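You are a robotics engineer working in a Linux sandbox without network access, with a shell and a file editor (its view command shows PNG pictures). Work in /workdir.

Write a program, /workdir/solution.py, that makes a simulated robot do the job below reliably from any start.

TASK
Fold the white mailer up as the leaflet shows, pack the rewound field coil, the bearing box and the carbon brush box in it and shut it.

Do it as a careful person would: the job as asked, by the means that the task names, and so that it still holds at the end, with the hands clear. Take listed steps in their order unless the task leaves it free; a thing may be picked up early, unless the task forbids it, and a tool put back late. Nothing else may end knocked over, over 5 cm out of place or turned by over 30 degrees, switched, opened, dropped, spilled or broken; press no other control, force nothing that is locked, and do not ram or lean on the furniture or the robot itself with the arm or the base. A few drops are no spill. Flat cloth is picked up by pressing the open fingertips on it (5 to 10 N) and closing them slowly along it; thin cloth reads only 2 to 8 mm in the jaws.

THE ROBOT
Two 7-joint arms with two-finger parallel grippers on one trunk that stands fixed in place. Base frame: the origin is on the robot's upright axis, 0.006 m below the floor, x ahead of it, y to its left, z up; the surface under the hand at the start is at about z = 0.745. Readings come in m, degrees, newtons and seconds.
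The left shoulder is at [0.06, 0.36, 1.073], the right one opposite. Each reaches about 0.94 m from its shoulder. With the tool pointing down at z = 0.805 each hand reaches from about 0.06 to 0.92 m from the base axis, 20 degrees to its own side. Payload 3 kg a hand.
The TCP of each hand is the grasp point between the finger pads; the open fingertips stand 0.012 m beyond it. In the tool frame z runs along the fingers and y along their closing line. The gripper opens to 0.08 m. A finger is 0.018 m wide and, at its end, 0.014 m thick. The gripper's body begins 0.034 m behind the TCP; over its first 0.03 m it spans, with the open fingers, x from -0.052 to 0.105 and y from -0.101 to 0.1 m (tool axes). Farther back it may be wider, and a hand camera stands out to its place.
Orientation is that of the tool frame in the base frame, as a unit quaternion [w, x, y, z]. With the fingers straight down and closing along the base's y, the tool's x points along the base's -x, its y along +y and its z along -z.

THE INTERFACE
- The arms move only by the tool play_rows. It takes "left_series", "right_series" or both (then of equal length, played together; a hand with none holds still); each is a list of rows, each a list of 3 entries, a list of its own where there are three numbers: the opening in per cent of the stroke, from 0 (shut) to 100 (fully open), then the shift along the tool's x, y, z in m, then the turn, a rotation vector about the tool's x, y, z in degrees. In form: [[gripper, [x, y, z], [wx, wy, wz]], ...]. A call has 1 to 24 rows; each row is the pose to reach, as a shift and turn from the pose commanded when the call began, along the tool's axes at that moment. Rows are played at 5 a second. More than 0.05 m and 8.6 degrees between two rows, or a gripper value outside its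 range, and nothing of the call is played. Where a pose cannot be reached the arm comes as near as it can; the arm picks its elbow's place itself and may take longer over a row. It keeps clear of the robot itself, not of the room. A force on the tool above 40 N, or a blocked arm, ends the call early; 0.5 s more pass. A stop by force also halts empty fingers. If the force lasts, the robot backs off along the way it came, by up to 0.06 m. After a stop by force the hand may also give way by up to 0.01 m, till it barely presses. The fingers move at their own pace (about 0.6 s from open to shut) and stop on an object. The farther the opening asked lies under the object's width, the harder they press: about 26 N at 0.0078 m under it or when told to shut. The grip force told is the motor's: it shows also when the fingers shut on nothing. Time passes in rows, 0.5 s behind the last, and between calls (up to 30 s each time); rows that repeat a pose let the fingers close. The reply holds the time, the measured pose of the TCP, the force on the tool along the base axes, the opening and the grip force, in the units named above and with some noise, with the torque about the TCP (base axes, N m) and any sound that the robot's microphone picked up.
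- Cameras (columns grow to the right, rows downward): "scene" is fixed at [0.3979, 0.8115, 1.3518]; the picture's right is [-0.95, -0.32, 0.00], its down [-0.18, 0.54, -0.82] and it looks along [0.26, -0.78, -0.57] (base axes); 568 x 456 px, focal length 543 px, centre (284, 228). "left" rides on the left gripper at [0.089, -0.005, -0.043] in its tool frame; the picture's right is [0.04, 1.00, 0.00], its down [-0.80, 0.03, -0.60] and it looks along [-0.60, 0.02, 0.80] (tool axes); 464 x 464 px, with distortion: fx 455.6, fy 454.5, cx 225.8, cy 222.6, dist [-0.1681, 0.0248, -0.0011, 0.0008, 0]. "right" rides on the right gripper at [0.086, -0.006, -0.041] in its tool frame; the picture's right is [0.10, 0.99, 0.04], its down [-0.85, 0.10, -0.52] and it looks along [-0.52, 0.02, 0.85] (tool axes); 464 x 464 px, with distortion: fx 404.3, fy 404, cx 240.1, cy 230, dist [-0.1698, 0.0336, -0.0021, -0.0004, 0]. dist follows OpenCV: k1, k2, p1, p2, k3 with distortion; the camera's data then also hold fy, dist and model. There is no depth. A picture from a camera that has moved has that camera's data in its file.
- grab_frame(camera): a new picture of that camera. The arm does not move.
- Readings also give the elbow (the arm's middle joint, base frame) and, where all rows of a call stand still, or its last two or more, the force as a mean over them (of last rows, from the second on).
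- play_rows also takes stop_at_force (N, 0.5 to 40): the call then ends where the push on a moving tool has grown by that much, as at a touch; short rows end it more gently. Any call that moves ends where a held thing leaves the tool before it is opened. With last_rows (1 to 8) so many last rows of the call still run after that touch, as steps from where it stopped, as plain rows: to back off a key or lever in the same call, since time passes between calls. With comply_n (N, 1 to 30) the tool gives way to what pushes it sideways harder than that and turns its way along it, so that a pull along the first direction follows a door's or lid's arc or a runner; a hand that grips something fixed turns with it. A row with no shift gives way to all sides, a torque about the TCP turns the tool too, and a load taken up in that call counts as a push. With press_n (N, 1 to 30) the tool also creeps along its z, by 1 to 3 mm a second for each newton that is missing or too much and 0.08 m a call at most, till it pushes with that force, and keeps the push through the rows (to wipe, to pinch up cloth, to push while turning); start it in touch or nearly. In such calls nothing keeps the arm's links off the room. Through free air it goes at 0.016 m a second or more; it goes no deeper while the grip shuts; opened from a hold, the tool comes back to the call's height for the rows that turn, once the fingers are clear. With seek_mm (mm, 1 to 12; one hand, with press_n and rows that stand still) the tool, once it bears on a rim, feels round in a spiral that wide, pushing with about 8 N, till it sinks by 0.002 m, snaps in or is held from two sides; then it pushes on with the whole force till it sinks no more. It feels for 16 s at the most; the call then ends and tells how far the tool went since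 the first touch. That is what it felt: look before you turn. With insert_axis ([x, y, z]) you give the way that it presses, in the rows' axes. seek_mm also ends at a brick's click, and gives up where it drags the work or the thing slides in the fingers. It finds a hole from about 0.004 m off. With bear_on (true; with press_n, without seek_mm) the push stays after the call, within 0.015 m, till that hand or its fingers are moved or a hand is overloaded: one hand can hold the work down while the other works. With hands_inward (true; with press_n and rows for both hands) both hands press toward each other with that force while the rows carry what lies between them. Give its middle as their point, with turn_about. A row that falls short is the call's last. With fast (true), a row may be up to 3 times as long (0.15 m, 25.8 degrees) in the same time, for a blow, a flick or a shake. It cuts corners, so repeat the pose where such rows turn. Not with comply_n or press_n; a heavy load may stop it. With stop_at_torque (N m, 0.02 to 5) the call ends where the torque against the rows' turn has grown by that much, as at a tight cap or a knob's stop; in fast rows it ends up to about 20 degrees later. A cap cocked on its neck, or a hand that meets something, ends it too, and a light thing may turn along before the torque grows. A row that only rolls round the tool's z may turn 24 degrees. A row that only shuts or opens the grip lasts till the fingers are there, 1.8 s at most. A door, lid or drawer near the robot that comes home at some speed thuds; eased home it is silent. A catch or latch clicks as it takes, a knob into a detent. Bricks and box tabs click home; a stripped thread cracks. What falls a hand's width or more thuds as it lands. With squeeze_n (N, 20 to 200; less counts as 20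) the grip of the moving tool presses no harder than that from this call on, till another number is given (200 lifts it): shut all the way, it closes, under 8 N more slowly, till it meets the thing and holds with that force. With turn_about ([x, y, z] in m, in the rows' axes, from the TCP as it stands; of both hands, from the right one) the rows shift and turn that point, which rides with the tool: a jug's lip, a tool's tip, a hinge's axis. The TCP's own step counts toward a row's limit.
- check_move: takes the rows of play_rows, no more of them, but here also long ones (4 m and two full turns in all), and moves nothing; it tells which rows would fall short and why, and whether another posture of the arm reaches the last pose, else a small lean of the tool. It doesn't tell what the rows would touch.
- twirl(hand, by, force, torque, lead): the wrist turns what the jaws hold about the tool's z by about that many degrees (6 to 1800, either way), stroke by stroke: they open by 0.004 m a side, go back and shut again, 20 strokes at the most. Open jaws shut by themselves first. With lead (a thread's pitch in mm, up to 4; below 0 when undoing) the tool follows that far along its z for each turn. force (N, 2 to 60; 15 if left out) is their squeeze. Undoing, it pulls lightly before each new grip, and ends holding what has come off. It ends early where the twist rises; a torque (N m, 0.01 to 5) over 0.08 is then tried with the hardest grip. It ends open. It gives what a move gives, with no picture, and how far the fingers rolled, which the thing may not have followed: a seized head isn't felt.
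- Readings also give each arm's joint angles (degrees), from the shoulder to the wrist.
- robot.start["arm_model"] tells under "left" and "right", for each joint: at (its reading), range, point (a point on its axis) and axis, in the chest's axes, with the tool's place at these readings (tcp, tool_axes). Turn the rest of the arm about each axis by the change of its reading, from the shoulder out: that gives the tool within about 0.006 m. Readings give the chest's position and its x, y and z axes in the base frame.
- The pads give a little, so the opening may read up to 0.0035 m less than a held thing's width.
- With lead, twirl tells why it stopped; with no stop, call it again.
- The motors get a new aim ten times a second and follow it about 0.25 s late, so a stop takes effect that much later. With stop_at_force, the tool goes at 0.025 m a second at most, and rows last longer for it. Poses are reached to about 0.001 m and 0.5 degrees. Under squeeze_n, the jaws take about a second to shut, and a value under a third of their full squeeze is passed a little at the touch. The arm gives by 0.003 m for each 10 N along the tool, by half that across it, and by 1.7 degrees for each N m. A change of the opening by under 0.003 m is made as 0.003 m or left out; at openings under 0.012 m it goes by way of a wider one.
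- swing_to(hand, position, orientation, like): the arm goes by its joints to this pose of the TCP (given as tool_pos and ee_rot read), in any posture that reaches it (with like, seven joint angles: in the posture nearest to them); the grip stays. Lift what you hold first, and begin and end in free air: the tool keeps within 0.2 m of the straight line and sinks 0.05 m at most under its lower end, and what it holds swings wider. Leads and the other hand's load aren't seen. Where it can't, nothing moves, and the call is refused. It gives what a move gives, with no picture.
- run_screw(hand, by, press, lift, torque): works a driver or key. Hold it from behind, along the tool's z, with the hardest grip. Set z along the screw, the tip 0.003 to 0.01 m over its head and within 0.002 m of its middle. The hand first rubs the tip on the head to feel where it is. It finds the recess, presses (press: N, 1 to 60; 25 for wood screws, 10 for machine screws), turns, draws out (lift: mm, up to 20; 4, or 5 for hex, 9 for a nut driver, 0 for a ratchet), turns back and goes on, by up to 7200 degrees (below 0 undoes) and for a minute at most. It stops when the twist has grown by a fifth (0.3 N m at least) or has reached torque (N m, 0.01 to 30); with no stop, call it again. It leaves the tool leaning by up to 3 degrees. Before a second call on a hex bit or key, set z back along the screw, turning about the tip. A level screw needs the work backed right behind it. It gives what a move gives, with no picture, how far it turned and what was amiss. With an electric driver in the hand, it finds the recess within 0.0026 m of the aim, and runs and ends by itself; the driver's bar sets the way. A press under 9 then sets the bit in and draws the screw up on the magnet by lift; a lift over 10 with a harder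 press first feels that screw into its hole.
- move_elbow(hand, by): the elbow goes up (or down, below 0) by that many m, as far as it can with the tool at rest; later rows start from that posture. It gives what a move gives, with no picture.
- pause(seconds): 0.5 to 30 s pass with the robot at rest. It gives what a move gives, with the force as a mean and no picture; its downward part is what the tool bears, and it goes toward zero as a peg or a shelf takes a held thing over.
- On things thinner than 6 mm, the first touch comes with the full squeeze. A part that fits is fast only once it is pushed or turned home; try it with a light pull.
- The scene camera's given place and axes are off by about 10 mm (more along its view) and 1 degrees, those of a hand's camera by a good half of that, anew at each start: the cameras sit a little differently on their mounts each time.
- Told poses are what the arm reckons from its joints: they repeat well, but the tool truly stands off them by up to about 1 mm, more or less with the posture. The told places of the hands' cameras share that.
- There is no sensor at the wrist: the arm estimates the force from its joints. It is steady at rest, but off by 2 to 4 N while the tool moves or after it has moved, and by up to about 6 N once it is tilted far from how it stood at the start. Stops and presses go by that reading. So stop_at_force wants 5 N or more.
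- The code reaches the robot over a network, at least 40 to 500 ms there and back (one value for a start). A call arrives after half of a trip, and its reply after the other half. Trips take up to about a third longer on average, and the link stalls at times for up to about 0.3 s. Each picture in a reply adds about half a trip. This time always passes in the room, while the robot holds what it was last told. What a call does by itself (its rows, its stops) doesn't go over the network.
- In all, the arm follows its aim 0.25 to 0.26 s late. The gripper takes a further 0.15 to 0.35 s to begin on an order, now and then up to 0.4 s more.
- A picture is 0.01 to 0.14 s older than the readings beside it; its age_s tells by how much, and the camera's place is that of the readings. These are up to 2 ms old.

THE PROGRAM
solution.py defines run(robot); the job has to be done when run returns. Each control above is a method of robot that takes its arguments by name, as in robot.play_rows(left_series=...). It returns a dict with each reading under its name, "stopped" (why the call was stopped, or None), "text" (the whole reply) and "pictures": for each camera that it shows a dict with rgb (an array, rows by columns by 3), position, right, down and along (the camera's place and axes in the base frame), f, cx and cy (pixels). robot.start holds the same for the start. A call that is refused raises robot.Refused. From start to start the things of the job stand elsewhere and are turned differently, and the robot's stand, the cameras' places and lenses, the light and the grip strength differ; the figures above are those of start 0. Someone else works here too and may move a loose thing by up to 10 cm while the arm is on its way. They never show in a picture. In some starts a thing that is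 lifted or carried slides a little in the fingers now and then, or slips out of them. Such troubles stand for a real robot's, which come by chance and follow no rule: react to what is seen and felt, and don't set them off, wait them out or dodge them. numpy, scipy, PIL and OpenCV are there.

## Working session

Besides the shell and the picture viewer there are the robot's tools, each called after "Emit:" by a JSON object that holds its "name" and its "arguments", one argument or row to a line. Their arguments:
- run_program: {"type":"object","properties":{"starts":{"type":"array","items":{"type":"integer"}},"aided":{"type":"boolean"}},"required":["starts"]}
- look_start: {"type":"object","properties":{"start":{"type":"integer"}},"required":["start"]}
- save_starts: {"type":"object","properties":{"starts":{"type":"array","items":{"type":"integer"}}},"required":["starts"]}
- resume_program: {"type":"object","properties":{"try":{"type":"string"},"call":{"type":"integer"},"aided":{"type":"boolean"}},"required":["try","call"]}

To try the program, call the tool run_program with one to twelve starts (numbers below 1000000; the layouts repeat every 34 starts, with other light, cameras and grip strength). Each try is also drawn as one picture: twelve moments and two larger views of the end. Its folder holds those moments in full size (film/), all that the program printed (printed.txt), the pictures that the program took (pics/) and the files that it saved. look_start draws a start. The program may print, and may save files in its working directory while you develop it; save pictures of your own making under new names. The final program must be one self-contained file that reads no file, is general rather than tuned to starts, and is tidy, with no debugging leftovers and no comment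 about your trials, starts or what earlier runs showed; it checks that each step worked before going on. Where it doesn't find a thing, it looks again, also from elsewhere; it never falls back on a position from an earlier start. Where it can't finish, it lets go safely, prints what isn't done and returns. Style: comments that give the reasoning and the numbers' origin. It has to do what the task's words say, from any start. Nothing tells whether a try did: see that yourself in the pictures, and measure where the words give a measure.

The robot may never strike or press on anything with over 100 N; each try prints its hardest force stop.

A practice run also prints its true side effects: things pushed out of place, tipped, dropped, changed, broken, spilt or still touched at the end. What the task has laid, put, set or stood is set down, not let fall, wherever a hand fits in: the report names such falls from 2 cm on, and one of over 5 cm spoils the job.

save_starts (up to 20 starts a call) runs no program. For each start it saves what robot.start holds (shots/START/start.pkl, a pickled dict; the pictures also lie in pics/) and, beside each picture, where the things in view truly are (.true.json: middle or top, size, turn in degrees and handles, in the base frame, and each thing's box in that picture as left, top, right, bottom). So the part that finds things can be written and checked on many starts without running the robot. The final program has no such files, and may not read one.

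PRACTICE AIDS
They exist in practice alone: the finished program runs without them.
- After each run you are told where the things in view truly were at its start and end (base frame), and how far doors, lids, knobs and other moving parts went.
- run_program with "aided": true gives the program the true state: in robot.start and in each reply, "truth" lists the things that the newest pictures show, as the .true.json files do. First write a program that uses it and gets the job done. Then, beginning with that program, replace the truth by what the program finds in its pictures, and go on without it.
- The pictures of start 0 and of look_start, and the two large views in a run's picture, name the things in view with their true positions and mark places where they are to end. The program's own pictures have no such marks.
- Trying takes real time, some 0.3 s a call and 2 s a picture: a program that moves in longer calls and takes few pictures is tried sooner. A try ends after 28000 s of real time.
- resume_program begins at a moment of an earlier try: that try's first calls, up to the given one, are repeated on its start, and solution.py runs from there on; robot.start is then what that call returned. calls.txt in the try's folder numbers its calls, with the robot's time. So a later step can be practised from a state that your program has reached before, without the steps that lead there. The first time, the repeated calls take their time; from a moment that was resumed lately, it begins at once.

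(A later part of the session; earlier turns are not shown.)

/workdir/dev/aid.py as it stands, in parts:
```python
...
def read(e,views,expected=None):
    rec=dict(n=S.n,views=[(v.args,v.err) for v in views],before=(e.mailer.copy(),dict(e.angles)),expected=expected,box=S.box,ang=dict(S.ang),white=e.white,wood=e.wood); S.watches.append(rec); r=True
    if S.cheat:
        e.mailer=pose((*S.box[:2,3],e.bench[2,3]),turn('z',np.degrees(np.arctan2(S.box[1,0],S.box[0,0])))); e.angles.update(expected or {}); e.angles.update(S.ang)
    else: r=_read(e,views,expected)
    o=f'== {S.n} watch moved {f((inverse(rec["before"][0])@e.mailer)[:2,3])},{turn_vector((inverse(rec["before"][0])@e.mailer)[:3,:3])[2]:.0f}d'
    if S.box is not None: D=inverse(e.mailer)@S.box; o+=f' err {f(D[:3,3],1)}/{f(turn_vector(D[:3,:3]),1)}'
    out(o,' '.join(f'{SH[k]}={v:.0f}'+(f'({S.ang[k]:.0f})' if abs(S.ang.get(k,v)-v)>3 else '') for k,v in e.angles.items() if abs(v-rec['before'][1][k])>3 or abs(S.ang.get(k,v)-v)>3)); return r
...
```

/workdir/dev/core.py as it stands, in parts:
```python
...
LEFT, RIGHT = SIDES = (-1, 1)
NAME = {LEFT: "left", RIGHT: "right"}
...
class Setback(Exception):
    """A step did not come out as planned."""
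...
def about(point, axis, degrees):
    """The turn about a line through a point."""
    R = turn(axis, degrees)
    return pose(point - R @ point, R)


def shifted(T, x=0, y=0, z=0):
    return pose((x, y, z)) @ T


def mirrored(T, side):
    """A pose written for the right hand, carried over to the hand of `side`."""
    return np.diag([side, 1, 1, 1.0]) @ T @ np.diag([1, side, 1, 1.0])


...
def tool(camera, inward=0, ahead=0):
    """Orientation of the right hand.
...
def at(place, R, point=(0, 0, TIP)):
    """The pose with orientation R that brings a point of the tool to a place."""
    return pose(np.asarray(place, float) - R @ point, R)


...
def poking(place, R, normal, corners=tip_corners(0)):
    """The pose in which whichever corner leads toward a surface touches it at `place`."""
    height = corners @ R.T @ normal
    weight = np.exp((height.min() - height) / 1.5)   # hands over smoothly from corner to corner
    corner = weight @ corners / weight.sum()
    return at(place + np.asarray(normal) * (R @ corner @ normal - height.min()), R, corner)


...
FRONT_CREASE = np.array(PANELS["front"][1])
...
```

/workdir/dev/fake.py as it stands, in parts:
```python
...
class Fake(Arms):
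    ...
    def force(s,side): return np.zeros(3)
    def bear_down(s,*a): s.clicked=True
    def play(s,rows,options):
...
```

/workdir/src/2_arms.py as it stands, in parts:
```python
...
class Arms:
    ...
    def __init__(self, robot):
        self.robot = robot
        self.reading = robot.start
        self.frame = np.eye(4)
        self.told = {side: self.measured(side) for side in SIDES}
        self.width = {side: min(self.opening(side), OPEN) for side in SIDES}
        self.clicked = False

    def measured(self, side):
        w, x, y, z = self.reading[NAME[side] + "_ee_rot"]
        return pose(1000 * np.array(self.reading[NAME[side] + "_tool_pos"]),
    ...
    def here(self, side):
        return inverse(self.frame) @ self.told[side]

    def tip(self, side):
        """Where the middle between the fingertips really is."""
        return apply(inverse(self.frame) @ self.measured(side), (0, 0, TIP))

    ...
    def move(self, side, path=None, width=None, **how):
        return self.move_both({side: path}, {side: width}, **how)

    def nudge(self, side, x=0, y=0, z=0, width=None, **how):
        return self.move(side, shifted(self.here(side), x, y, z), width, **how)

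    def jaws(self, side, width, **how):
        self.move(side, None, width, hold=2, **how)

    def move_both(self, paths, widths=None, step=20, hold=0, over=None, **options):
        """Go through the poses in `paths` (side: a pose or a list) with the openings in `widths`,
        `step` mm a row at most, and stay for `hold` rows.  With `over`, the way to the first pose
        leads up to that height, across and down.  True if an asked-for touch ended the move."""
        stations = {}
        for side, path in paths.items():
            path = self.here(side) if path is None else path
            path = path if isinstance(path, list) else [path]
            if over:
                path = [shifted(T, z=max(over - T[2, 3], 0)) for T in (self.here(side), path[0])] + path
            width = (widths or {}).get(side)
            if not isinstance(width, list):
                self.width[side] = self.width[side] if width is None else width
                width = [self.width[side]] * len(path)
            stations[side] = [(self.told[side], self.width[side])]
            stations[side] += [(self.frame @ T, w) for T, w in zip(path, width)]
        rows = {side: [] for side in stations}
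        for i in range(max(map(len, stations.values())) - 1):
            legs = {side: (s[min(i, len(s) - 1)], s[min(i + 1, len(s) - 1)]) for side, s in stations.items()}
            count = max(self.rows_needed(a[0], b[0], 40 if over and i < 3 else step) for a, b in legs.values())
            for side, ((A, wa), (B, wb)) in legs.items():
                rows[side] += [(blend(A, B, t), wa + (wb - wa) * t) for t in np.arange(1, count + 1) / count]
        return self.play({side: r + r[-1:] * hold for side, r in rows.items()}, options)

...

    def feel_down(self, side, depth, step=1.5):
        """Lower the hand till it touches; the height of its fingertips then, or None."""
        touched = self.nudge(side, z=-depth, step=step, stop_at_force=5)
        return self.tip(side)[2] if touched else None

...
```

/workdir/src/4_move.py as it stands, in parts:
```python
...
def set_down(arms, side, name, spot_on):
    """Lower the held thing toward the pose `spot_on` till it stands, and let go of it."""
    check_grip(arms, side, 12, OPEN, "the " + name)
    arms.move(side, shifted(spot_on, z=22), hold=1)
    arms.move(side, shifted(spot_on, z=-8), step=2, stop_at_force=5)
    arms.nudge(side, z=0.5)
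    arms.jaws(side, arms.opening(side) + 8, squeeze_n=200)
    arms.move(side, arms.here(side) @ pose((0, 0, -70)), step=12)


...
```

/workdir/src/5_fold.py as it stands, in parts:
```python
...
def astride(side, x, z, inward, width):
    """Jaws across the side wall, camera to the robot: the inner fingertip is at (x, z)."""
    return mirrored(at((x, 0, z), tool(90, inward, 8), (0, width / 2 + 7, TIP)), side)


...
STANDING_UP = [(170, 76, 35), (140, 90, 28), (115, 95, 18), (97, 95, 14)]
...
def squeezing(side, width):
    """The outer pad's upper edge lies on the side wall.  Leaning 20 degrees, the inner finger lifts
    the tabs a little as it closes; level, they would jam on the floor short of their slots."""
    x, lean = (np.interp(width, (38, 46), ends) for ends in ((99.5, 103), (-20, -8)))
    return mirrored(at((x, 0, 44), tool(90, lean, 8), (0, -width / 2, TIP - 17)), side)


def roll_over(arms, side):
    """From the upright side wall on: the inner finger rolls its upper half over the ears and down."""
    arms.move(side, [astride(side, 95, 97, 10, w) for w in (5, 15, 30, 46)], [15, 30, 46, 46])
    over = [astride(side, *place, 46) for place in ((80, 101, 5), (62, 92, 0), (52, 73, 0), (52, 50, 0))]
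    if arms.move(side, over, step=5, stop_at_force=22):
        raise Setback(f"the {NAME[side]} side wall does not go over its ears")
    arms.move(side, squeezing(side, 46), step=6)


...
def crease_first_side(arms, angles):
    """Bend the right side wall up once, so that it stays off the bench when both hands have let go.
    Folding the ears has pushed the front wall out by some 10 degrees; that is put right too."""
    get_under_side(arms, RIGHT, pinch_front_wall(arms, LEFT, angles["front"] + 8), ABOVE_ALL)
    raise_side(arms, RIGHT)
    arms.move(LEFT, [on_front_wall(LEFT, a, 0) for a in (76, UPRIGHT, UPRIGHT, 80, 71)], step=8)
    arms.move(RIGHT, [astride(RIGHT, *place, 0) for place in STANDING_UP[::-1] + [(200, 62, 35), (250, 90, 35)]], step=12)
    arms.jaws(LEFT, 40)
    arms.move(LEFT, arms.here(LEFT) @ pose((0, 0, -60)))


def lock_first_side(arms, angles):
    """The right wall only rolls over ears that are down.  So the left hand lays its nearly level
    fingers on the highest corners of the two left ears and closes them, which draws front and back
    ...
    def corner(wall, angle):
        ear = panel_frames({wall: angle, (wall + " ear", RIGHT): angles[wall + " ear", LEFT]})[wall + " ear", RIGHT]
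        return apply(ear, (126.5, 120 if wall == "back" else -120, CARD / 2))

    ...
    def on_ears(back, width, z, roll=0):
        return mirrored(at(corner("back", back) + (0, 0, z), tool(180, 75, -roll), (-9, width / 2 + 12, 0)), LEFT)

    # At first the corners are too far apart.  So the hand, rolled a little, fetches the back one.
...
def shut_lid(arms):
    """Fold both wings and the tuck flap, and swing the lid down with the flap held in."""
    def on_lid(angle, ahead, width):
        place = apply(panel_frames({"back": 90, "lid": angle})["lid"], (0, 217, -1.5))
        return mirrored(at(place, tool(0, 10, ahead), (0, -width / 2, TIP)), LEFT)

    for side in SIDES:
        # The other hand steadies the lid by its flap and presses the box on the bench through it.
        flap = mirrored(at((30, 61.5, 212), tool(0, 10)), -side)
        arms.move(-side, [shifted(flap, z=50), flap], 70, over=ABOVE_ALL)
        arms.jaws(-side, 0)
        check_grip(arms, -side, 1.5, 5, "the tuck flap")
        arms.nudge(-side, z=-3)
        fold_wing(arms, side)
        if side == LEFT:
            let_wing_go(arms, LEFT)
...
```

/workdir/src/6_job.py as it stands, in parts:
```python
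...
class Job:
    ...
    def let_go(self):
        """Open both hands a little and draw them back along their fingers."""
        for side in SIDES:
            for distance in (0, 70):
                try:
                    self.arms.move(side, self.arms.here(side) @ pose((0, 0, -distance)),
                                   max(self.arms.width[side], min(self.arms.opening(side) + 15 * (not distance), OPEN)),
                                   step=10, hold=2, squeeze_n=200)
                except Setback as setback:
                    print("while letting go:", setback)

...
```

View /workdir/tmp/a.png

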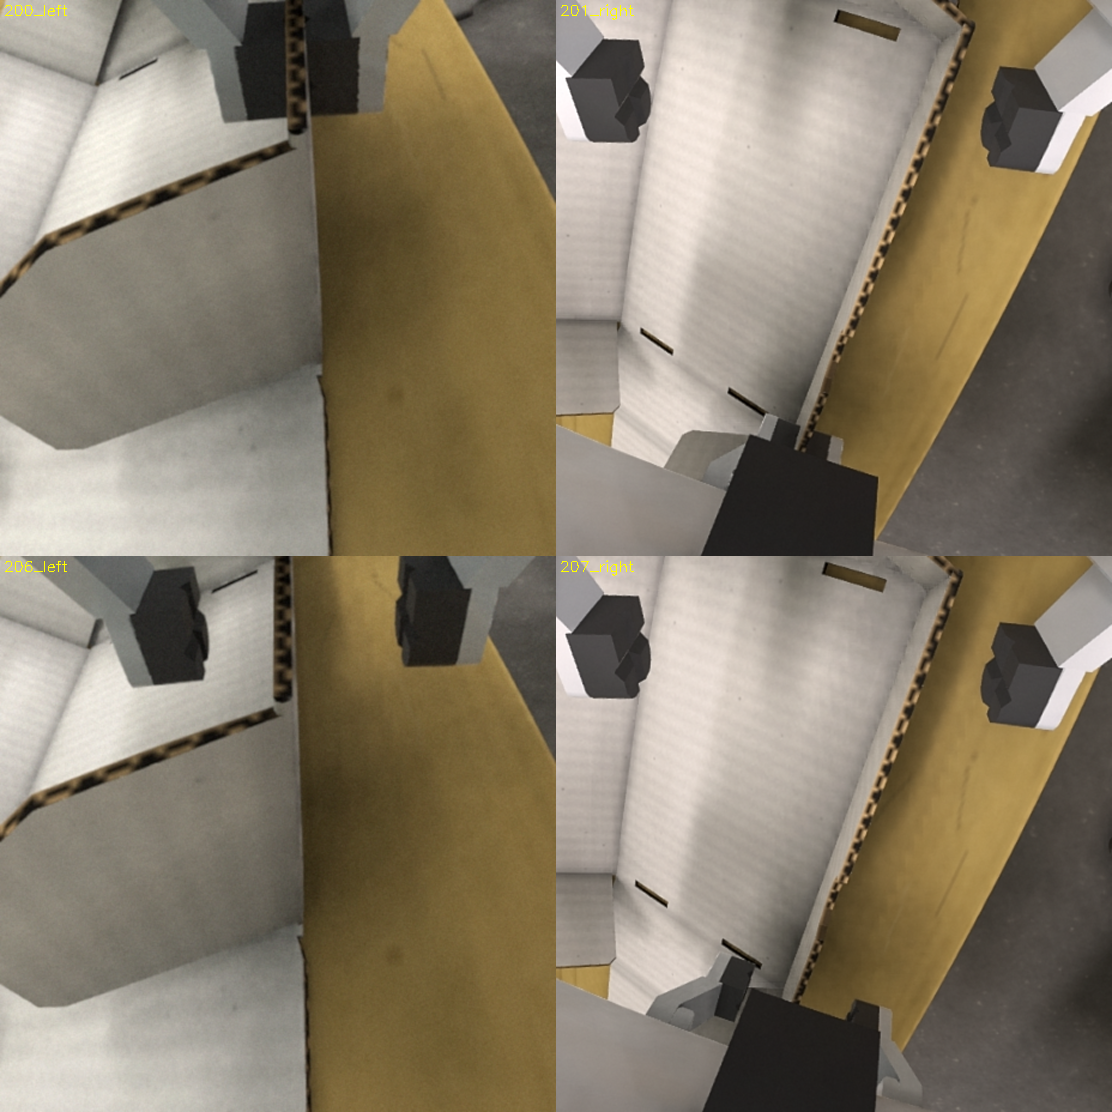

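```bash
cd /workdir && python3 - <<'E'
p='src/5_fold.py'; s=open(p).read()
s=s.replace('''    arms.move(RIGHT, [astride(RIGHT, *place, 0) for place in STANDING_UP[::-1] + [(200, 62, 35), (250, 90, 35)]], step=12)
    arms.jaws(LEFT, 40)
''','''    arms.move(RIGHT, [astride(RIGHT, *place, 0) for place in STANDING_UP[::-1] + [(200, 62, 35), (250, 90, 35)]], step=12)
    # Card may cling to a pad, so a fingertip on the wall's edge keeps it down while the jaws come off.
    on_edge = about(FRONT_CREASE, "x", 90 - 71) @ poking((70, -68.5, 64), tool(180, 50), (0, 0, 1))
    arms.move(RIGHT, shifted(on_edge, y=-4, z=12), over=160)
    arms.move(RIGHT, shifted(on_edge, y=1, z=-3), step=3)
    arms.jaws(LEFT, 40)
''')
s=s.replace('''        return mirrored(at(corner("back", back) + (0, 0, z), tool(180, 75, -roll), (-9, width / 2 + 12, 0)), LEFT)
''','''        _, y, top = corner("back", back)
        return mirrored(at((108, y, top + z), tool(180, 82, -roll), (-9, width / 2 + 12, 0)), LEFT)
''')
s=s.replace('''    if arms.move(side, over, step=5, stop_at_force=22):
        raise Setback(f"the {NAME[side]} side wall does not go over its ears")
    arms.move(side, squeezing(side, 46), step=6)
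''','''    if arms.move(side, over + [squeezing(side, 46)], step=5, stop_at_force=20):
        raise Setback(f"the {NAME[side]} side wall does not go over its ears")
''')
open(p,'w').write(s)
p='src/2_arms.py'; s=open(p).read()
a=s.index('    def feel_down'); b=s.index('    def bear_down')
s=s[:a]+'''    def feel_down(self, side, depth, step):
        """Lower the hand till it touches; the height of its fingertips then, or None."""
        lowest = self.here(side)[2, 3] - depth
        while self.here(side)[2, 3] > lowest + 1:
            self.nudge(side, z=lowest - self.here(side)[2, 3], step=step, stop_at_force=5)
            # The force reading alone is too rough; a real touch also keeps the hand from going on.
            height = self.tip(side)[2]
            self.nudge(side, z=-2.5, hold=1)
            if self.tip(side)[2] > height - 1.2:
                height = self.tip(side)[2]
                self.nudge(side, z=2.5)
                return height
        return None

'''+s[b:]
s=s.replace('''        self.clicked = False

''','''        self.clicked = False
        self.busy = RIGHT   # the hand that moved last

''',1)
s=s.replace('''            path = self.here(side) if path is None else path
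''','''            self.busy = side
            path = self.here(side) if path is None else path
''')
open(p,'w').write(s)
p='src/4_move.py'; s=open(p).read()
s=s.replace('''    arms.move(side, shifted(spot_on, z=-8), step=2, stop_at_force=5)
    arms.nudge(side, z=0.5)
''','''    arms.feel_down(side, 30, step=2)
''')
open(p,'w').write(s)
p='src/6_job.py'; s=open(p).read()
s=s.replace('''        for side in SIDES:
            for distance in (0, 70):''','''        for side in (self.arms.busy, -self.arms.busy):
            for distance in (0, 70):''').replace("+ 15 * (not distance)","+ 35 * (not distance)")
open(p,'w').write(s)
E
./full False; cd dev; python3 fake.py
```

```text
(280, -6) fold_front:45l q3=164; fold_front:46l q3=163; fold_back:80l q4=171; press_down:3l q4=169; fold_ear:5l q4=170; watch:26l q4=168; crease_first_side:84l q3=164; watch:26r q1=164
(280, 6) fold_front:45l q3=164; fold_front:46l q3=163; fold_back:80l q4=171; press_down:3l q4=169; fold_ear:5l q4=170; watch:26l q4=168; crease_first_side:84l q3=164; watch:26r q1=164
(370, -6) fold_front:42l q7=118; fold_front:44l q7=115
(370, 6) fold_front:41l q7=118; fold_front:42l q7=119; fold_front:44l q7=116
(420, -6) 
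(420, 6) 
(460, -6) 
(460, 6) 
```

Emit:
{"name": "run_program", "arguments": {
  "starts": [1,14,5],
  "aided": true
}}

```text
start 1: the program ran to its end; ended at 699 s after 321 calls; force stops 0; side effects: none; picture: runs/066_start1/film.png
truly, at the start (base frame, m): white mailer middle [0.734, 0.108, 0.744], turned 97.0 degrees; rewound field coil middle [0.611, 0.308, 0.752], turned 174.0 degrees; white mailer inside top [0.73, 0.108, 0.746], turned 97.0 degrees; bearing box middle [0.642, -0.301, 0.752], turned -50.0 degrees; carbon brush box middle [0.559, -0.231, 0.751], turned 47.0 degrees; white mailer left lid wing middle [0.564, -0.025, 0.744], turned to -0.0 degrees (shut 90.0, open 0.0); white mailer right lid wing middle [0.536, 0.194, 0.744], turned to -0.0 degrees (shut 90.0, open 0.0); white mailer left back ear middle [0.659, -0.025, 0.744], turned to -0.0 degrees (shut 90.0, open 0.0); white mailer right back ear middle [0.627, 0.218, 0.744], turned to -0.0 degrees (shut 90.0, open 0.0); white mailer tuck flap middle [0.464, 0.073, 0.744], turned to 0.0 degrees (shut 90.0, open 0.0); white mailer lid middle [0.551, 0.084, 0.744], turned to -0.0 degrees (shut 90.0, open 0.0); white mailer left inner wall middle [0.76, -0.089, 0.744], turned to -0.0 degrees (shut 90.0, open 0.0); white mailer left wall top middle [0.755, -0.055, 0.744], turned to -0.0 degrees (shut 90.0, open 0.0); white mailer back wall middle [0.642, 0.096, 0.744], turned to 0.0 degrees (shut 90.0, open 0.0); white mailer left outer wall middle [0.751, -0.021, 0.744], turned to 0.0 degrees (shut 90.0, open 0.0); white mailer right wall top middle [0.713, 0.272, 0.744], turned to -0.0 degrees (shut 90.0, open 0.0)
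truly, at the end (base frame, m): white mailer left wall top middle [0.531, 0.1, 0.808], turned to 80.9 degrees (shut 90.0, open 0.0); white mailer right wall top middle [0.537, -0.091, 0.808], turned to 80.3 degrees (shut 90.0, open 0.0); white mailer left lid wing middle [0.531, 0.09, 0.782], turned to 92.6 degrees (shut 90.0, open 0.0); white mailer right lid wing middle [0.537, -0.077, 0.782], turned to 102.5 degrees (shut 90.0, open 0.0); white mailer left outer wall middle [0.531, 0.103, 0.776], turned to 89.6 degrees (shut 90.0, open 0.0); white mailer left inner wall middle [0.531, 0.096, 0.777], turned to 98.4 degrees (shut 90.0, open 0.0); white mailer right outer wall middle [0.537, -0.094, 0.776], turned to 89.6 degrees (shut 90.0, open 0.0); white mailer right inner wall middle [0.537, -0.087, 0.777], turned to 98.9 degrees (shut 90.0, open 0.0); white mailer lid middle [0.534, 0.005, 0.805], turned to 90.8 degrees (shut 90.0, open 0.0); white mailer front wall middle [0.472, 0.003, 0.776], turned to 89.3 degrees (shut 90.0, open 0.0); white mailer tuck flap middle [0.475, 0.003, 0.775], turned to 88.8 degrees (shut 90.0, open 0.0); white mailer back wall middle [0.595, 0.007, 0.776], turned to 91.1 degrees (shut 90.0, open 0.0)
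truly, parts that move: white mailer left lid wing turns from 90 (shut) to 0 (open) degrees: -0 at the start, -0.2 to 172 on the way, 92.6 at the end; white mailer right lid wing turns from 90 (shut) to 0 (open) degrees: -0 at the start, -0 to 172 on the way, 102.5 at the end; white mailer left back ear turns from 90 (shut) to 0 (open) degrees: -0 at the start, -0 to 159.7 on the way, 89.6 at the end; white mailer right back ear turns from 90 (shut) to 0 (open) degrees: -0 at the start, -0 to 125.7 on the way, 89.6 at the end; white mailer tuck flap turns from 90 (shut) to 0 (open) degrees: 0 at the start, -0.5 to 108.2 on the way, 88.8 at the end; white mailer lid turns from 90 (shut) to 0 (open) degrees: -0 at the start, -1.5 to 90.8 on the way, 90.8 at the end; white mailer left inner wall turns from 90 (shut) to 0 (open) degrees: -0 at the start, -0 to 99.9 on the way, 98.4 at the end; white mailer left wall top turns from 90 (shut) to 0 (open) degrees: -0 at the start, -0.1 to 99.5 on the way, 80.9 at the end

start 14: the program ran to its end; ended at 744 s after 338 calls; force stops 1, the hardest at 40 N; side effects: none; picture: runs/066_start14/film.png
truly, at the start (base frame, m): white mailer middle [0.563, 0.042, 0.748], turned -65.0 degrees; rewound field coil middle [0.783, -0.068, 0.756], turned 136.0 degrees; white mailer inside top [0.567, 0.044, 0.749], turned -65.0 degrees; bearing box middle [0.547, 0.369, 0.754], turned 136.0 degrees; carbon brush box middle [0.647, -0.248, 0.755], turned 66.0 degrees; white mailer left lid wing middle [0.684, 0.221, 0.748], turned to 0.0 degrees (shut 90.0, open 0.0); white mailer left back ear middle [0.594, 0.192, 0.748], turned to 0.0 degrees (shut 90.0, open 0.0); white mailer left inner wall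 middle [0.479, 0.222, 0.748], turned to 0.0 degrees (shut 90.0, open 0.0); white mailer left wall top middle [0.493, 0.191, 0.748], turned to 0.0 degrees (shut 90.0, open 0.0); white mailer left outer wall middle [0.508, 0.16, 0.748], turned to 0.0 degrees (shut 90.0, open 0.0); white mailer lid middle [0.73, 0.12, 0.748], turned to -0.0 degrees (shut 90.0, open 0.0); white mailer back wall middle [0.648, 0.082, 0.748], turned to -0.0 degrees (shut 90.0, open 0.0); white mailer tuck flap middle [0.81, 0.158, 0.748], turned to -0.0 degrees (shut 90.0, open 0.0); white mailer right front ear middle [0.532, -0.108, 0.748], turned to -0.0 degrees (shut 90.0, open 0.0); white mailer right inner wall middle [0.648, -0.138, 0.748], turned to 0.0 degrees (shut 90.0, open 0.0); white mailer right wall top middle [0.633, -0.107, 0.748], turned to 0.0 degrees (shut 90.0, open 0.0)
truly, at the end (base frame, m): white mailer right wall top middle [0.542, -0.092, 0.812], turned to 80.5 degrees (shut 90.0, open 0.0); white mailer left wall top middle [0.54, 0.098, 0.812], turned to 81.2 degrees (shut 90.0, open 0.0); white mailer left lid wing middle [0.54, 0.089, 0.786], turned to 92.1 degrees (shut 90.0, open 0.0); white mailer right lid wing middle [0.542, -0.079, 0.786], turned to 102.6 degrees (shut 90.0, open 0.0); white mailer right outer wall middle [0.542, -0.095, 0.78], turned to 89.6 degrees (shut 90.0, open 0.0); white mailer right inner wall middle [0.542, -0.088, 0.781], turned to 98.7 degrees (shut 90.0, open 0.0); white mailer left outer wall middle [0.539, 0.102, 0.78], turned to 89.6 degrees (shut 90.0, open 0.0); white mailer left inner wall middle [0.54, 0.095, 0.781], turned to 98.1 degrees (shut 90.0, open 0.0); white mailer lid middle [0.541, 0.003, 0.809],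 turned to 90.6 degrees (shut 90.0, open 0.0); white mailer tuck flap middle [0.482, 0.002, 0.779], turned to 89.0 degrees (shut 90.0, open 0.0); white mailer front wall middle [0.479, 0.002, 0.779], turned to 89.2 degrees (shut 90.0, open 0.0); white mailer back wall middle [0.602, 0.004, 0.78], turned to 91.1 degrees (shut 90.0, open 0.0)
truly, parts that move: white mailer left lid wing turns from 90 (shut) to 0 (open) degrees: 0 at the start, -1.8 to 172 on the way, 92.1 at the end; white mailer left back ear turns from 90 (shut) to 0 (open) degrees: 0 at the start, 0 to 161 on the way, 89.6 at the end; white mailer left inner wall turns from 90 (shut) to 0 (open) degrees: 0 at the start, 0 to 104.3 on the way, 98.1 at the end; white mailer left wall top turns from 90 (shut) to 0 (open) degrees: 0 at the start, -0.1 to 99.4 on the way, 81.2 at the end; white mailer left outer wall turns from 90 (shut) to 0 (open) degrees: 0 at the start, -0.9 to 90.4 on the way, 89.6 at the end; white mailer lid turns from 90 (shut) to 0 (open) degrees: -0 at the start, -0.6 to 90.6 on the way, 90.6 at the end; white mailer back wall turns from 90 (shut) to 0 (open) degrees: -0 at the start, -0 to 91.1 on the way, 91.1 at the end; white mailer tuck flap turns from 90 (shut) to 0 (open) degrees: -0 at the start, -0.4 to 104.3 on the way, 89 at the end
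finding the blank, attempt 1: stopped in row 15 (right hand): the force on the tool passed its limit at 40 N (the readings are from after the stop); the commanded pose is now the measured one
setting the rewound field coil aside, attempt 1: the right hand does not hold the rewound field coil

start 5: the program ran to its end; ended at 695 s after 317 calls; force stops 0; side effects: none; picture: runs/066_start5/film.png
truly, at the start (base frame, m): white mailer middle [0.415, -0.077, 0.743], turned -65.0 degrees; rewound field coil middle [0.454, 0.406, 0.75], turned 53.0 degrees; white mailer inside top [0.418, -0.075, 0.745], turned -65.0 degrees; bearing box middle [0.374, -0.344, 0.751], turned -121.0 degrees; carbon brush box middle [0.474, -0.284, 0.753], turned 17.0 degrees; white mailer right inner wall middle [0.497, -0.258, 0.743], turned to 0.0 degrees (shut 90.0, open 0.0); white mailer right wall top middle [0.483, -0.226, 0.743], turned to -0.0 degrees (shut 90.0, open 0.0); white mailer right outer wall middle [0.469, -0.195, 0.743], turned to -0.0 degrees (shut 90.0, open 0.0); white mailer right front ear middle [0.382, -0.226, 0.743], turned to -0.0 degrees (shut 90.0, open 0.0); white mailer right back ear middle [0.549, -0.15, 0.743], turned to 0.0 degrees (shut 90.0, open 0.0); white mailer left lid wing middle [0.537, 0.101, 0.743], turned to 0.0 degrees (shut 90.0, open 0.0); white mailer left back ear middle [0.447, 0.073, 0.743], turned to 0.0 degrees (shut 90.0, open 0.0); white mailer right lid wing middle [0.629, -0.1, 0.743], turned to 0.0 degrees (shut 90.0, open 0.0); white mailer lid middle [0.582, 0.0, 0.743], turned to -0.0 degrees (shut 90.0, open 0.0); white mailer left wall top middle [0.346, 0.073, 0.743], turned to 0.0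 degrees (shut 90.0, open 0.0); white mailer left outer wall middle [0.36, 0.042, 0.743], turned to 0.0 degrees (shut 90.0, open 0.0)
truly, at the end (base frame, m): white mailer right wall top middle [0.422, -0.093, 0.806], turned to 88.6 degrees (shut 90.0, open 0.0); white mailer left wall top middle [0.417, 0.097, 0.806], turned to 89.4 degrees (shut 90.0, open 0.0); white mailer right lid wing middle [0.422, -0.08, 0.781], turned to 102.4 degrees (shut 90.0, open 0.0); white mailer left lid wing middle [0.417, 0.088, 0.78], turned to 92.5 degrees (shut 90.0, open 0.0); white mailer right outer wall middle [0.422, -0.096, 0.775], turned to 89.6 degrees (shut 90.0, open 0.0); white mailer right inner wall middle [0.422, -0.089, 0.775], turned to 90.7 degrees (shut 90.0, open 0.0); white mailer left outer wall middle [0.416, 0.101, 0.775], turned to 89.6 degrees (shut 90.0, open 0.0); white mailer left inner wall middle [0.417, 0.093, 0.775], turned to 90.0 degrees (shut 90.0, open 0.0); white mailer lid middle [0.419, 0.002, 0.804], turned to 91.0 degrees (shut 90.0, open 0.0); white mailer front wall middle [0.357, 0.0, 0.774], turned to 89.3 degrees (shut 90.0, open 0.0); white mailer tuck flap middle [0.36, 0.0, 0.774], turned to 88.6 degrees (shut 90.0, open 0.0); white mailer back wall middle [0.48, 0.004, 0.775], turned to 91.1 degrees (shut 90.0, open 0.0)
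truly, parts that move: white mailer right inner wall turns from 90 (shut) to 0 (open) degrees: 0 at the start, 0 to 109.6 on the way, 90.7 at the end; white mailer right wall top turns from 90 (shut) to 0 (open) degrees: -0 at the start, -0.2 to 99.3 on the way, 88.6 at the end; white mailer right outer wall turns from 90 (shut) to 0 (open) degrees: -0 at the start, -0 to 90.8 on the way, 89.6 at the end; white mailer right front ear turns from 90 (shut) to 0 (open) degrees: -0 at the start, -0.2 to 132.4 on the way, 89.5 at the end; white mailer right back ear turns from 90 (shut) to 0 (open) degrees: 0 at the start, -0.4 to 124.2 on the way, 89.6 at the end; white mailer left lid wing turns from 90 (shut) to 0 (open) degrees: 0 at the start, -0.1 to 172 on the way, 92.5 at the end; white mailer left back ear turns from 90 (shut) to 0 (open) degrees: 0 at the start, 0 to 160.6 on the way, 89.6 at the end; white mailer right lid wing turns from 90 (shut) to 0 (open) degrees: 0 at the start, -0.4 to 172 on the way, 102.4 at the end
shut, attempt 1: it did not stay folded
Not done: shut, and all that comes after it.
```

```bash
cd /workdir && cat > rg <<'E'
#!/bin/bash
# ./rg folder from to
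awk -v a=$2 -v b=$3 '{k=($1 ~ /^[0-9]+$/)?$1:$2; if (k ~ /^[0-9]+$/) c=k+0; if (c>=a && c<=b) print}' /workdir/runs/$1/out.txt | cut -c1-210
E
chmod +x rg; ./sm 3 | grep -v "watch moved.*F=[567]"; ./rg 066_start1 170 205; echo; ./rg 066_start14 9 40 | grep -v views_from; grep -n "press_tabs\|bear_down" runs/066_start14/out.txt | sed -n 9,50p | cut -c1-150
```

```text
/workdir/runs/066_start1/
== 102 watch moved 0,0,-0d err -0.7,0.9,-0.4/0.0,0.0,0.1 
== 137 watch moved -1,-4,0d err -0.7,0.7,-0.4/0.0,0.0,-0.3 B=63
   ! 207 {'heard': 'click, click'}
== 217 watch moved 0,1,0d err 0.8,1.4,-0.4/0.0,0.0,0.1 F=89 B=88 lfe=68 lbe=67(63) rfe=90 rbe=90 ro=90 rt=90(80) ri=90(99)
   ! 237 {'heard': 'click, click'}
== 243 watch moved 0,1,0d err 0.2,1.0,-0.4/0.0,0.0,-0.1 lfe=90 lbe=90 lo=90 lt=90(81) li=90(99) rt=90(80) ri=90(99)
== 287 watch moved 0,0,0d err 0.2,1.0,-0.4/0.0,0.0,-0.2 lt=90(81) li=90(99) rt=90(80) ri=90(99)
== 321 watch moved 0,2,-2d err -1.2,-2.7,-0.4/0.0,0.0,0.1 F=86(89) B=94 L=87(91) T=98(89) lw=178(93) lt=90(81) li=90(98) rw=160(102) ro=96(90) rt=90(80) ri=90(99)
/workdir/runs/066_start5/
== 85 watch moved 0,0,-0d err -0.8,-0.6,0.4/0.0,0.0,-0.2 
== 121 watch moved -3,-6,0d err -0.7,-0.2,0.4/0.0,0.0,-0.2 B=61
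== 134 watch moved -1,1,0d err 0.1,0.0,0.4/0.0,0.0,-0.4 B=51 rfe=72(68) rbe=64
   ! 190 {'heard': 'click, click'}
== 201 watch moved 0,1,0d err 1.8,-1.4,0.4/0.0,0.0,0.1 F=93(90) B=90 lfe=64 lbe=71(65) rfe=90 rbe=90 ro=89 rt=90 ri=90
   ! 226 {'heard': 'click, click'}
== 234 watch moved 1,0,-0d err 0.0,0.0,0.4/0.0,0.0,0.1 F=93(89) lfe=90 lbe=90 lo=90 lt=90 li=90
== 279 watch moved 0,0,0d err -0.1,0.1,0.4/0.0,0.0,0.0 F=93(89)
== 313 watch moved 1,6,-2d err 0.5,-0.5,0.4/0.0,0.0,0.4 L=92 T=85(89) lw=29(92) lo=95(90) rw=202(102)
## shut, attempt 1: it did not stay folded
## Not done: shut, and all that comes after it.
/workdir/runs/066_start14/
   ! 11 {'stopped': 'stopped in row 15 (right hand): the force on the tool passed its limit at 40 N (the readings are from after the stop); the commanded pose is now the measured one'}
## finding the blank, attempt 1: stopped in row 15 (right hand): the force on the tool passed its limit at 40 N (the readings are from after the stop); the commanded pose is now the measured one
## setting the rewound field coil aside, attempt 1: the right hand does not hold the rewound field coil
== 107 watch moved 0,0,-0d err -0.3,0.3,-0.3/0.0,0.0,0.5 
== 142 watch moved -3,-3,0d err -0.5,1.4,-0.3/0.0,0.0,0.0 B=63
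   ! 214 {'heard': 'click, click'}
== 223 watch moved 0,1,0d err 1.1,0.2,-0.3/0.0,0.0,0.8 F=90 B=89 lfe=70 lbe=76(71) rfe=90 rbe=90 ro=89 rt=90(80) ri=90(99)
   ! 247 {'heard': 'click, click'}
== 257 watch moved 1,-3,-0d err 0.0,0.2,-0.3/0.0,0.0,0.0 lfe=90 lbe=90 lo=91 lt=90(81) li=90(98) rt=90(80) ri=90(99)
== 303 watch moved 0,0,0d err 0.5,0.6,-0.3/0.0,0.0,-0.1 F=94(89) lt=90(81) li=90(98) rt=90(80) ri=90(99)
== 338 watch moved 1,6,-2d err -1.7,-2.8,-0.3/0.0,0.0,0.3 F=90 B=94 L=88 T=218(89) lw=185(92) lt=90(81) li=90(98) rw=231(103) ro=100(90) rt=90(80) ri=90(99)
170 get_under_side:37 L[-55,-81,38 F-3,-1,0 g2.7/44N] box 0,-2,0/0,0,0 lo=1 F=64 ri=6 rt=6 ro=16
171 raise_side:43 R[103,0,95 F3,3,0 g0.0/34N] box -1,-1,0/0,0,0 rbe=93 ro=91 rfe=93
172 crease_first_side:84 L[-56,-75,40 F-3,-2,2 g2.7/45N] box -1,-1,0/0,0,1 F=72
173 crease_first_side:85 R[255,0,86 F1,2,2 g0.0/35N] box -1,-1,0/0,0,0 ri=1 rt=1 ro=46 rfe=70
174 crease_first_side:88 R[63,-95,77 F0,2,2 g0.0/35N] rbe=65
175 crease_first_side:89 R[63,-91,65 F2,0,7 g0.0/34N] 
176 crease_first_side:90 L[-55,-76,40 F-1,-1,1 g39.8] 
177 crease_first_side:91 L[-56,-95,96 F-1,1,-1 g39.8] 
179 views_from:88 L[-169,-30,299 F0,0,0 g80.0] R[168,-30,299 F0,2,1 g80.0] box -1,-2,0/0,0,0 F=68
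== 181 watch moved -1,-2,0d err 0.1,0.6,-0.4/0.0,0.0,0.2 F=68 lfe=74(70) lbe=71(68) rfe=72(68) ro=45
183 lock_first_side:13 L[-94,22,85 F-3,0,1 g80.0] R[244,-1,31 F1,3,3 g0.0/35N] box 0,1,0/0,0,0 
184 bear_down:49 L[-94,22,81 F-3,0,1 g80.0] 
185 bear_down:49 L[-94,21,78 F-2,0,1 g80.0] 
186 bear_down:49 L[-95,22,77 F-4,0,5 g80.0] 
187 bear_down:49 L[-95,23,76 F-4,0,11 g80.0] box 0,1,1/-1,0,0 
188 bear_down:49 L[-96,23,76 F-5,0,14 g80.0] 
189 lock_first_side:19 L[-96,-3,73 F-3,1,16 g79.6] box 1,1,0/0,0,0 lbe=65 B=73 ro=38
191 raise_side:43 R[103,-1,94 F4,0,1 g0.0/34N] rbe=94 ri=6 rt=8 ro=92 rfe=93
192 lock_first_side:27 L[-95,-2,72 F-4,-1,17 g65.5] B=78 F=75
193 lock_first_side:27 L[-96,-1,70 F-5,-1,18 g53.0] B=82 rbe=90 F=82 rfe=90
194 bear_down:49 L[-95,-1,70 F-4,0,15 g53.0] 
195 lock_first_side:27 L[-95,-1,68 F-4,-2,13 g39.8] box 0,1,0/0,0,0 B=87 F=88
196 roll_over:55 R[124,0,93 F1,1,1 g45.6] box 0,1,1/0,0,0 lbe=70 lfe=73 rt=14
197 roll_over:57 R[81,2,25 F0,2,2 g46.0] box 0,1,0/0,0,0 ri=44 rt=99
198 press_tabs_home:66 R[90,2,25 F-4,2,2 g28.1/9N] box -1,1,0/0,0,0 ri=84 rt=82
   ! 199 {'stopped': 'stopped in row 4 (right hand): the held thing left the tool; the commanded pose is now the measured one'}
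200 press_tabs_home:66 R[96,3,26 F-4,0,2 g16.0/5N] box -1,2,0/0,0,1 ri=106 rt=74
201 press_tabs_home:70 L[-95,1,67 F-2,-3,18 g39.4] R[95,2,26 F1,2,0 g14.8] box -1,1,0/0,0,0 ri=101 rt=78
202 press_tabs_home:71 R[95,2,26 F1,2,1 g14.8] box -1,2,0/0,0,0 
203 press_tabs_home:72 R[95,2,26 F0,1,1 g9.4/28N] box 0,2,0/0,0,0 lbe=66 lfe=70
204 bear_down:49 R[95,2,26 F1,-3,7 g9.4/29N] 
205 bear_down:49 R[95,2,26 F2,-4,15 g9.4/28N] 

== 9 calibrate at -40,562,25d err -1.7,2.2,1.5/0.2
10 feel_bench:3 L[-420,400,318 F-1,0,-1 g80.0] R[190,476,40 F2,1,2 g0.0/28N] box -2,2,2/0,0,0 
   ! 11 {'stopped': 'stopped in row 15 (right hand): the force on the tool passed its limit at 40 N (the readings are from after the stop); the commanded pose is now the measured one'}
11 feel_bench:4 R[190,475,2 F-1,-1,1 g0.0] 
## finding the blank, attempt 1: stopped in row 15 (right hand): the force on the tool passed its limit at 40 N (the readings are from after the stop); the commanded pose is now the measured one
12 let_go:42 R[191,476,2 F-1,-1,2 g34.9] 
13 let_go:42 R[191,476,72 F-1,0,1 g34.9] 
14 let_go:42 L[-420,400,318 F-1,0,-1 g80.0] 
15 let_go:42 L[-420,400,387 F0,-1,-1 g80.0] 
== 24 calibrate at -40,562,25d err -0.9,2.0,1.5/0.0
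25 feel_bench:3 L[-420,400,318 F-1,-2,-1 g80.0] R[190,476,40 F-1,-1,1 g0.0/32N] box -1,2,2/0,0,0 
26 feel_bench:4 R[190,476,2 F0,-3,3 g0.0/32N] 
27 feel_bench:4 R[190,476,2 F1,-4,8 g0.0/32N] 
28 feel_bench:4 R[190,476,2 F0,-2,3 g0.0/32N] 
29 feel_bench:5 R[190,476,62 F-2,0,-1 g0.0/32N] 
== 29 calibrate at -40,562,25d err -1.0,1.9,-0.3/0.2
30 look_at:33 L[-420,400,318 F-1,-1,1 g80.0] R[70,668,251 F0,-1,2 g79.8] box -1,2,0/0,0,0 
== 31 look field 67,776,45 err -1,-7,-1d
32 pick_up:54 R[68,776,32 F-2,0,2 g67.8] 
33 pick_up:55 R[67,776,10 F-2,-1,2 g67.8] 
34 pick_up:57 R[67,776,10 F-2,-1,2 g0.0] 
## setting the rewound field coil aside, attempt 1: the right hand does not hold the rewound field coil
35 let_go:42 R[67,776,10 F-2,0,2 g34.9] 
36 let_go:42 R[67,766,80 F0,-1,0 g34.9] 
37 let_go:42 L[-420,400,318 F-1,-1,-1 g80.0] 
38 let_go:42 L[-420,400,388 F-1,-1,0 g80.0] 
39 look_at:33 L[-420,400,318 F-1,-1,0 g80.0] R[67,667,249 F1,0,0 g80.0] 
== 40 look field 148,771,57 err -3,-6,-0d
179:208 press_tabs_home:70 R[94,2,26 F-1,-1,0 g15.3] rt=77 ri=102
180:209 press_tabs_home:71 R[95,2,26 F0,0,0 g15.3] 
181:210 press_tabs_home:72 R[95,2,27 F0,-2,0 g9.5/26N] box 0,2,0/0,0,1 
182:211 bear_down:49 R[95,2,26 F0,-4,7 g9.5/26N] 
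183:212 bear_down:49 R[95,2,26 F2,-6,14 g9.5/26N] 
184:213 bear_down:49 R[95,2,26 F3,-9,21 g9.5/26N] 
186:214 bear_down:49 R[95,2,26 F2,-11,27 g9.5/26N] rt=80
187:215 bear_down:49 R[94,2,26 F3,-12,30 g9.5/26N] 
188:216 press_tabs_home:75 R[95,2,26 F-1,-2,0 g46.4] ri=99
189:217 press_tabs_home:76 R[95,2,82 F-1,1,-1 g46.4] 
211:242 press_tabs_home:66 L[-93,3,25 F-2,-2,3 g25.3/6N] box 0,-3,0/0,0,0 lt=76 li=93
212:243 press_tabs_home:66 L[-98,2,25 F-2,-1,0 g16.2/3N] box 1,-3,0/0,0,0 li=104
214:245 press_tabs_home:70 L[-94,2,26 F-2,-1,0 g15.3] box 0,-3,0/0,0,0 lt=80 li=100
215:246 press_tabs_home:71 L[-95,2,26 F-1,-1,0 g15.3] 
217:247 press_tabs_home:72 L[-95,2,26 F-1,-1,0 g9.5/27N] 
218:248 bear_down:49 L[-95,2,26 F-3,-3,7 g9.5/26N] 
219:249 bear_down:49 L[-95,2,26 F-4,-5,14 g9.5/26N] 
220:250 bear_down:49 L[-95,2,26 F-6,-7,21 g9.5/27N] 
221:251 bear_down:49 L[-95,2,26 F-7,-8,26 g9.5/26N] 
222:252 bear_down:49 L[-95,2,25 F-9,-10,32 g9.5/26N] 
223:253 press_tabs_home:75 L[-94,2,25 F-1,-1,0 g46.4] box 1,-3,0/0,0,0 
224:254 press_tabs_home:76 L[-95,2,82 F1,-1,0 g46.4] 
```

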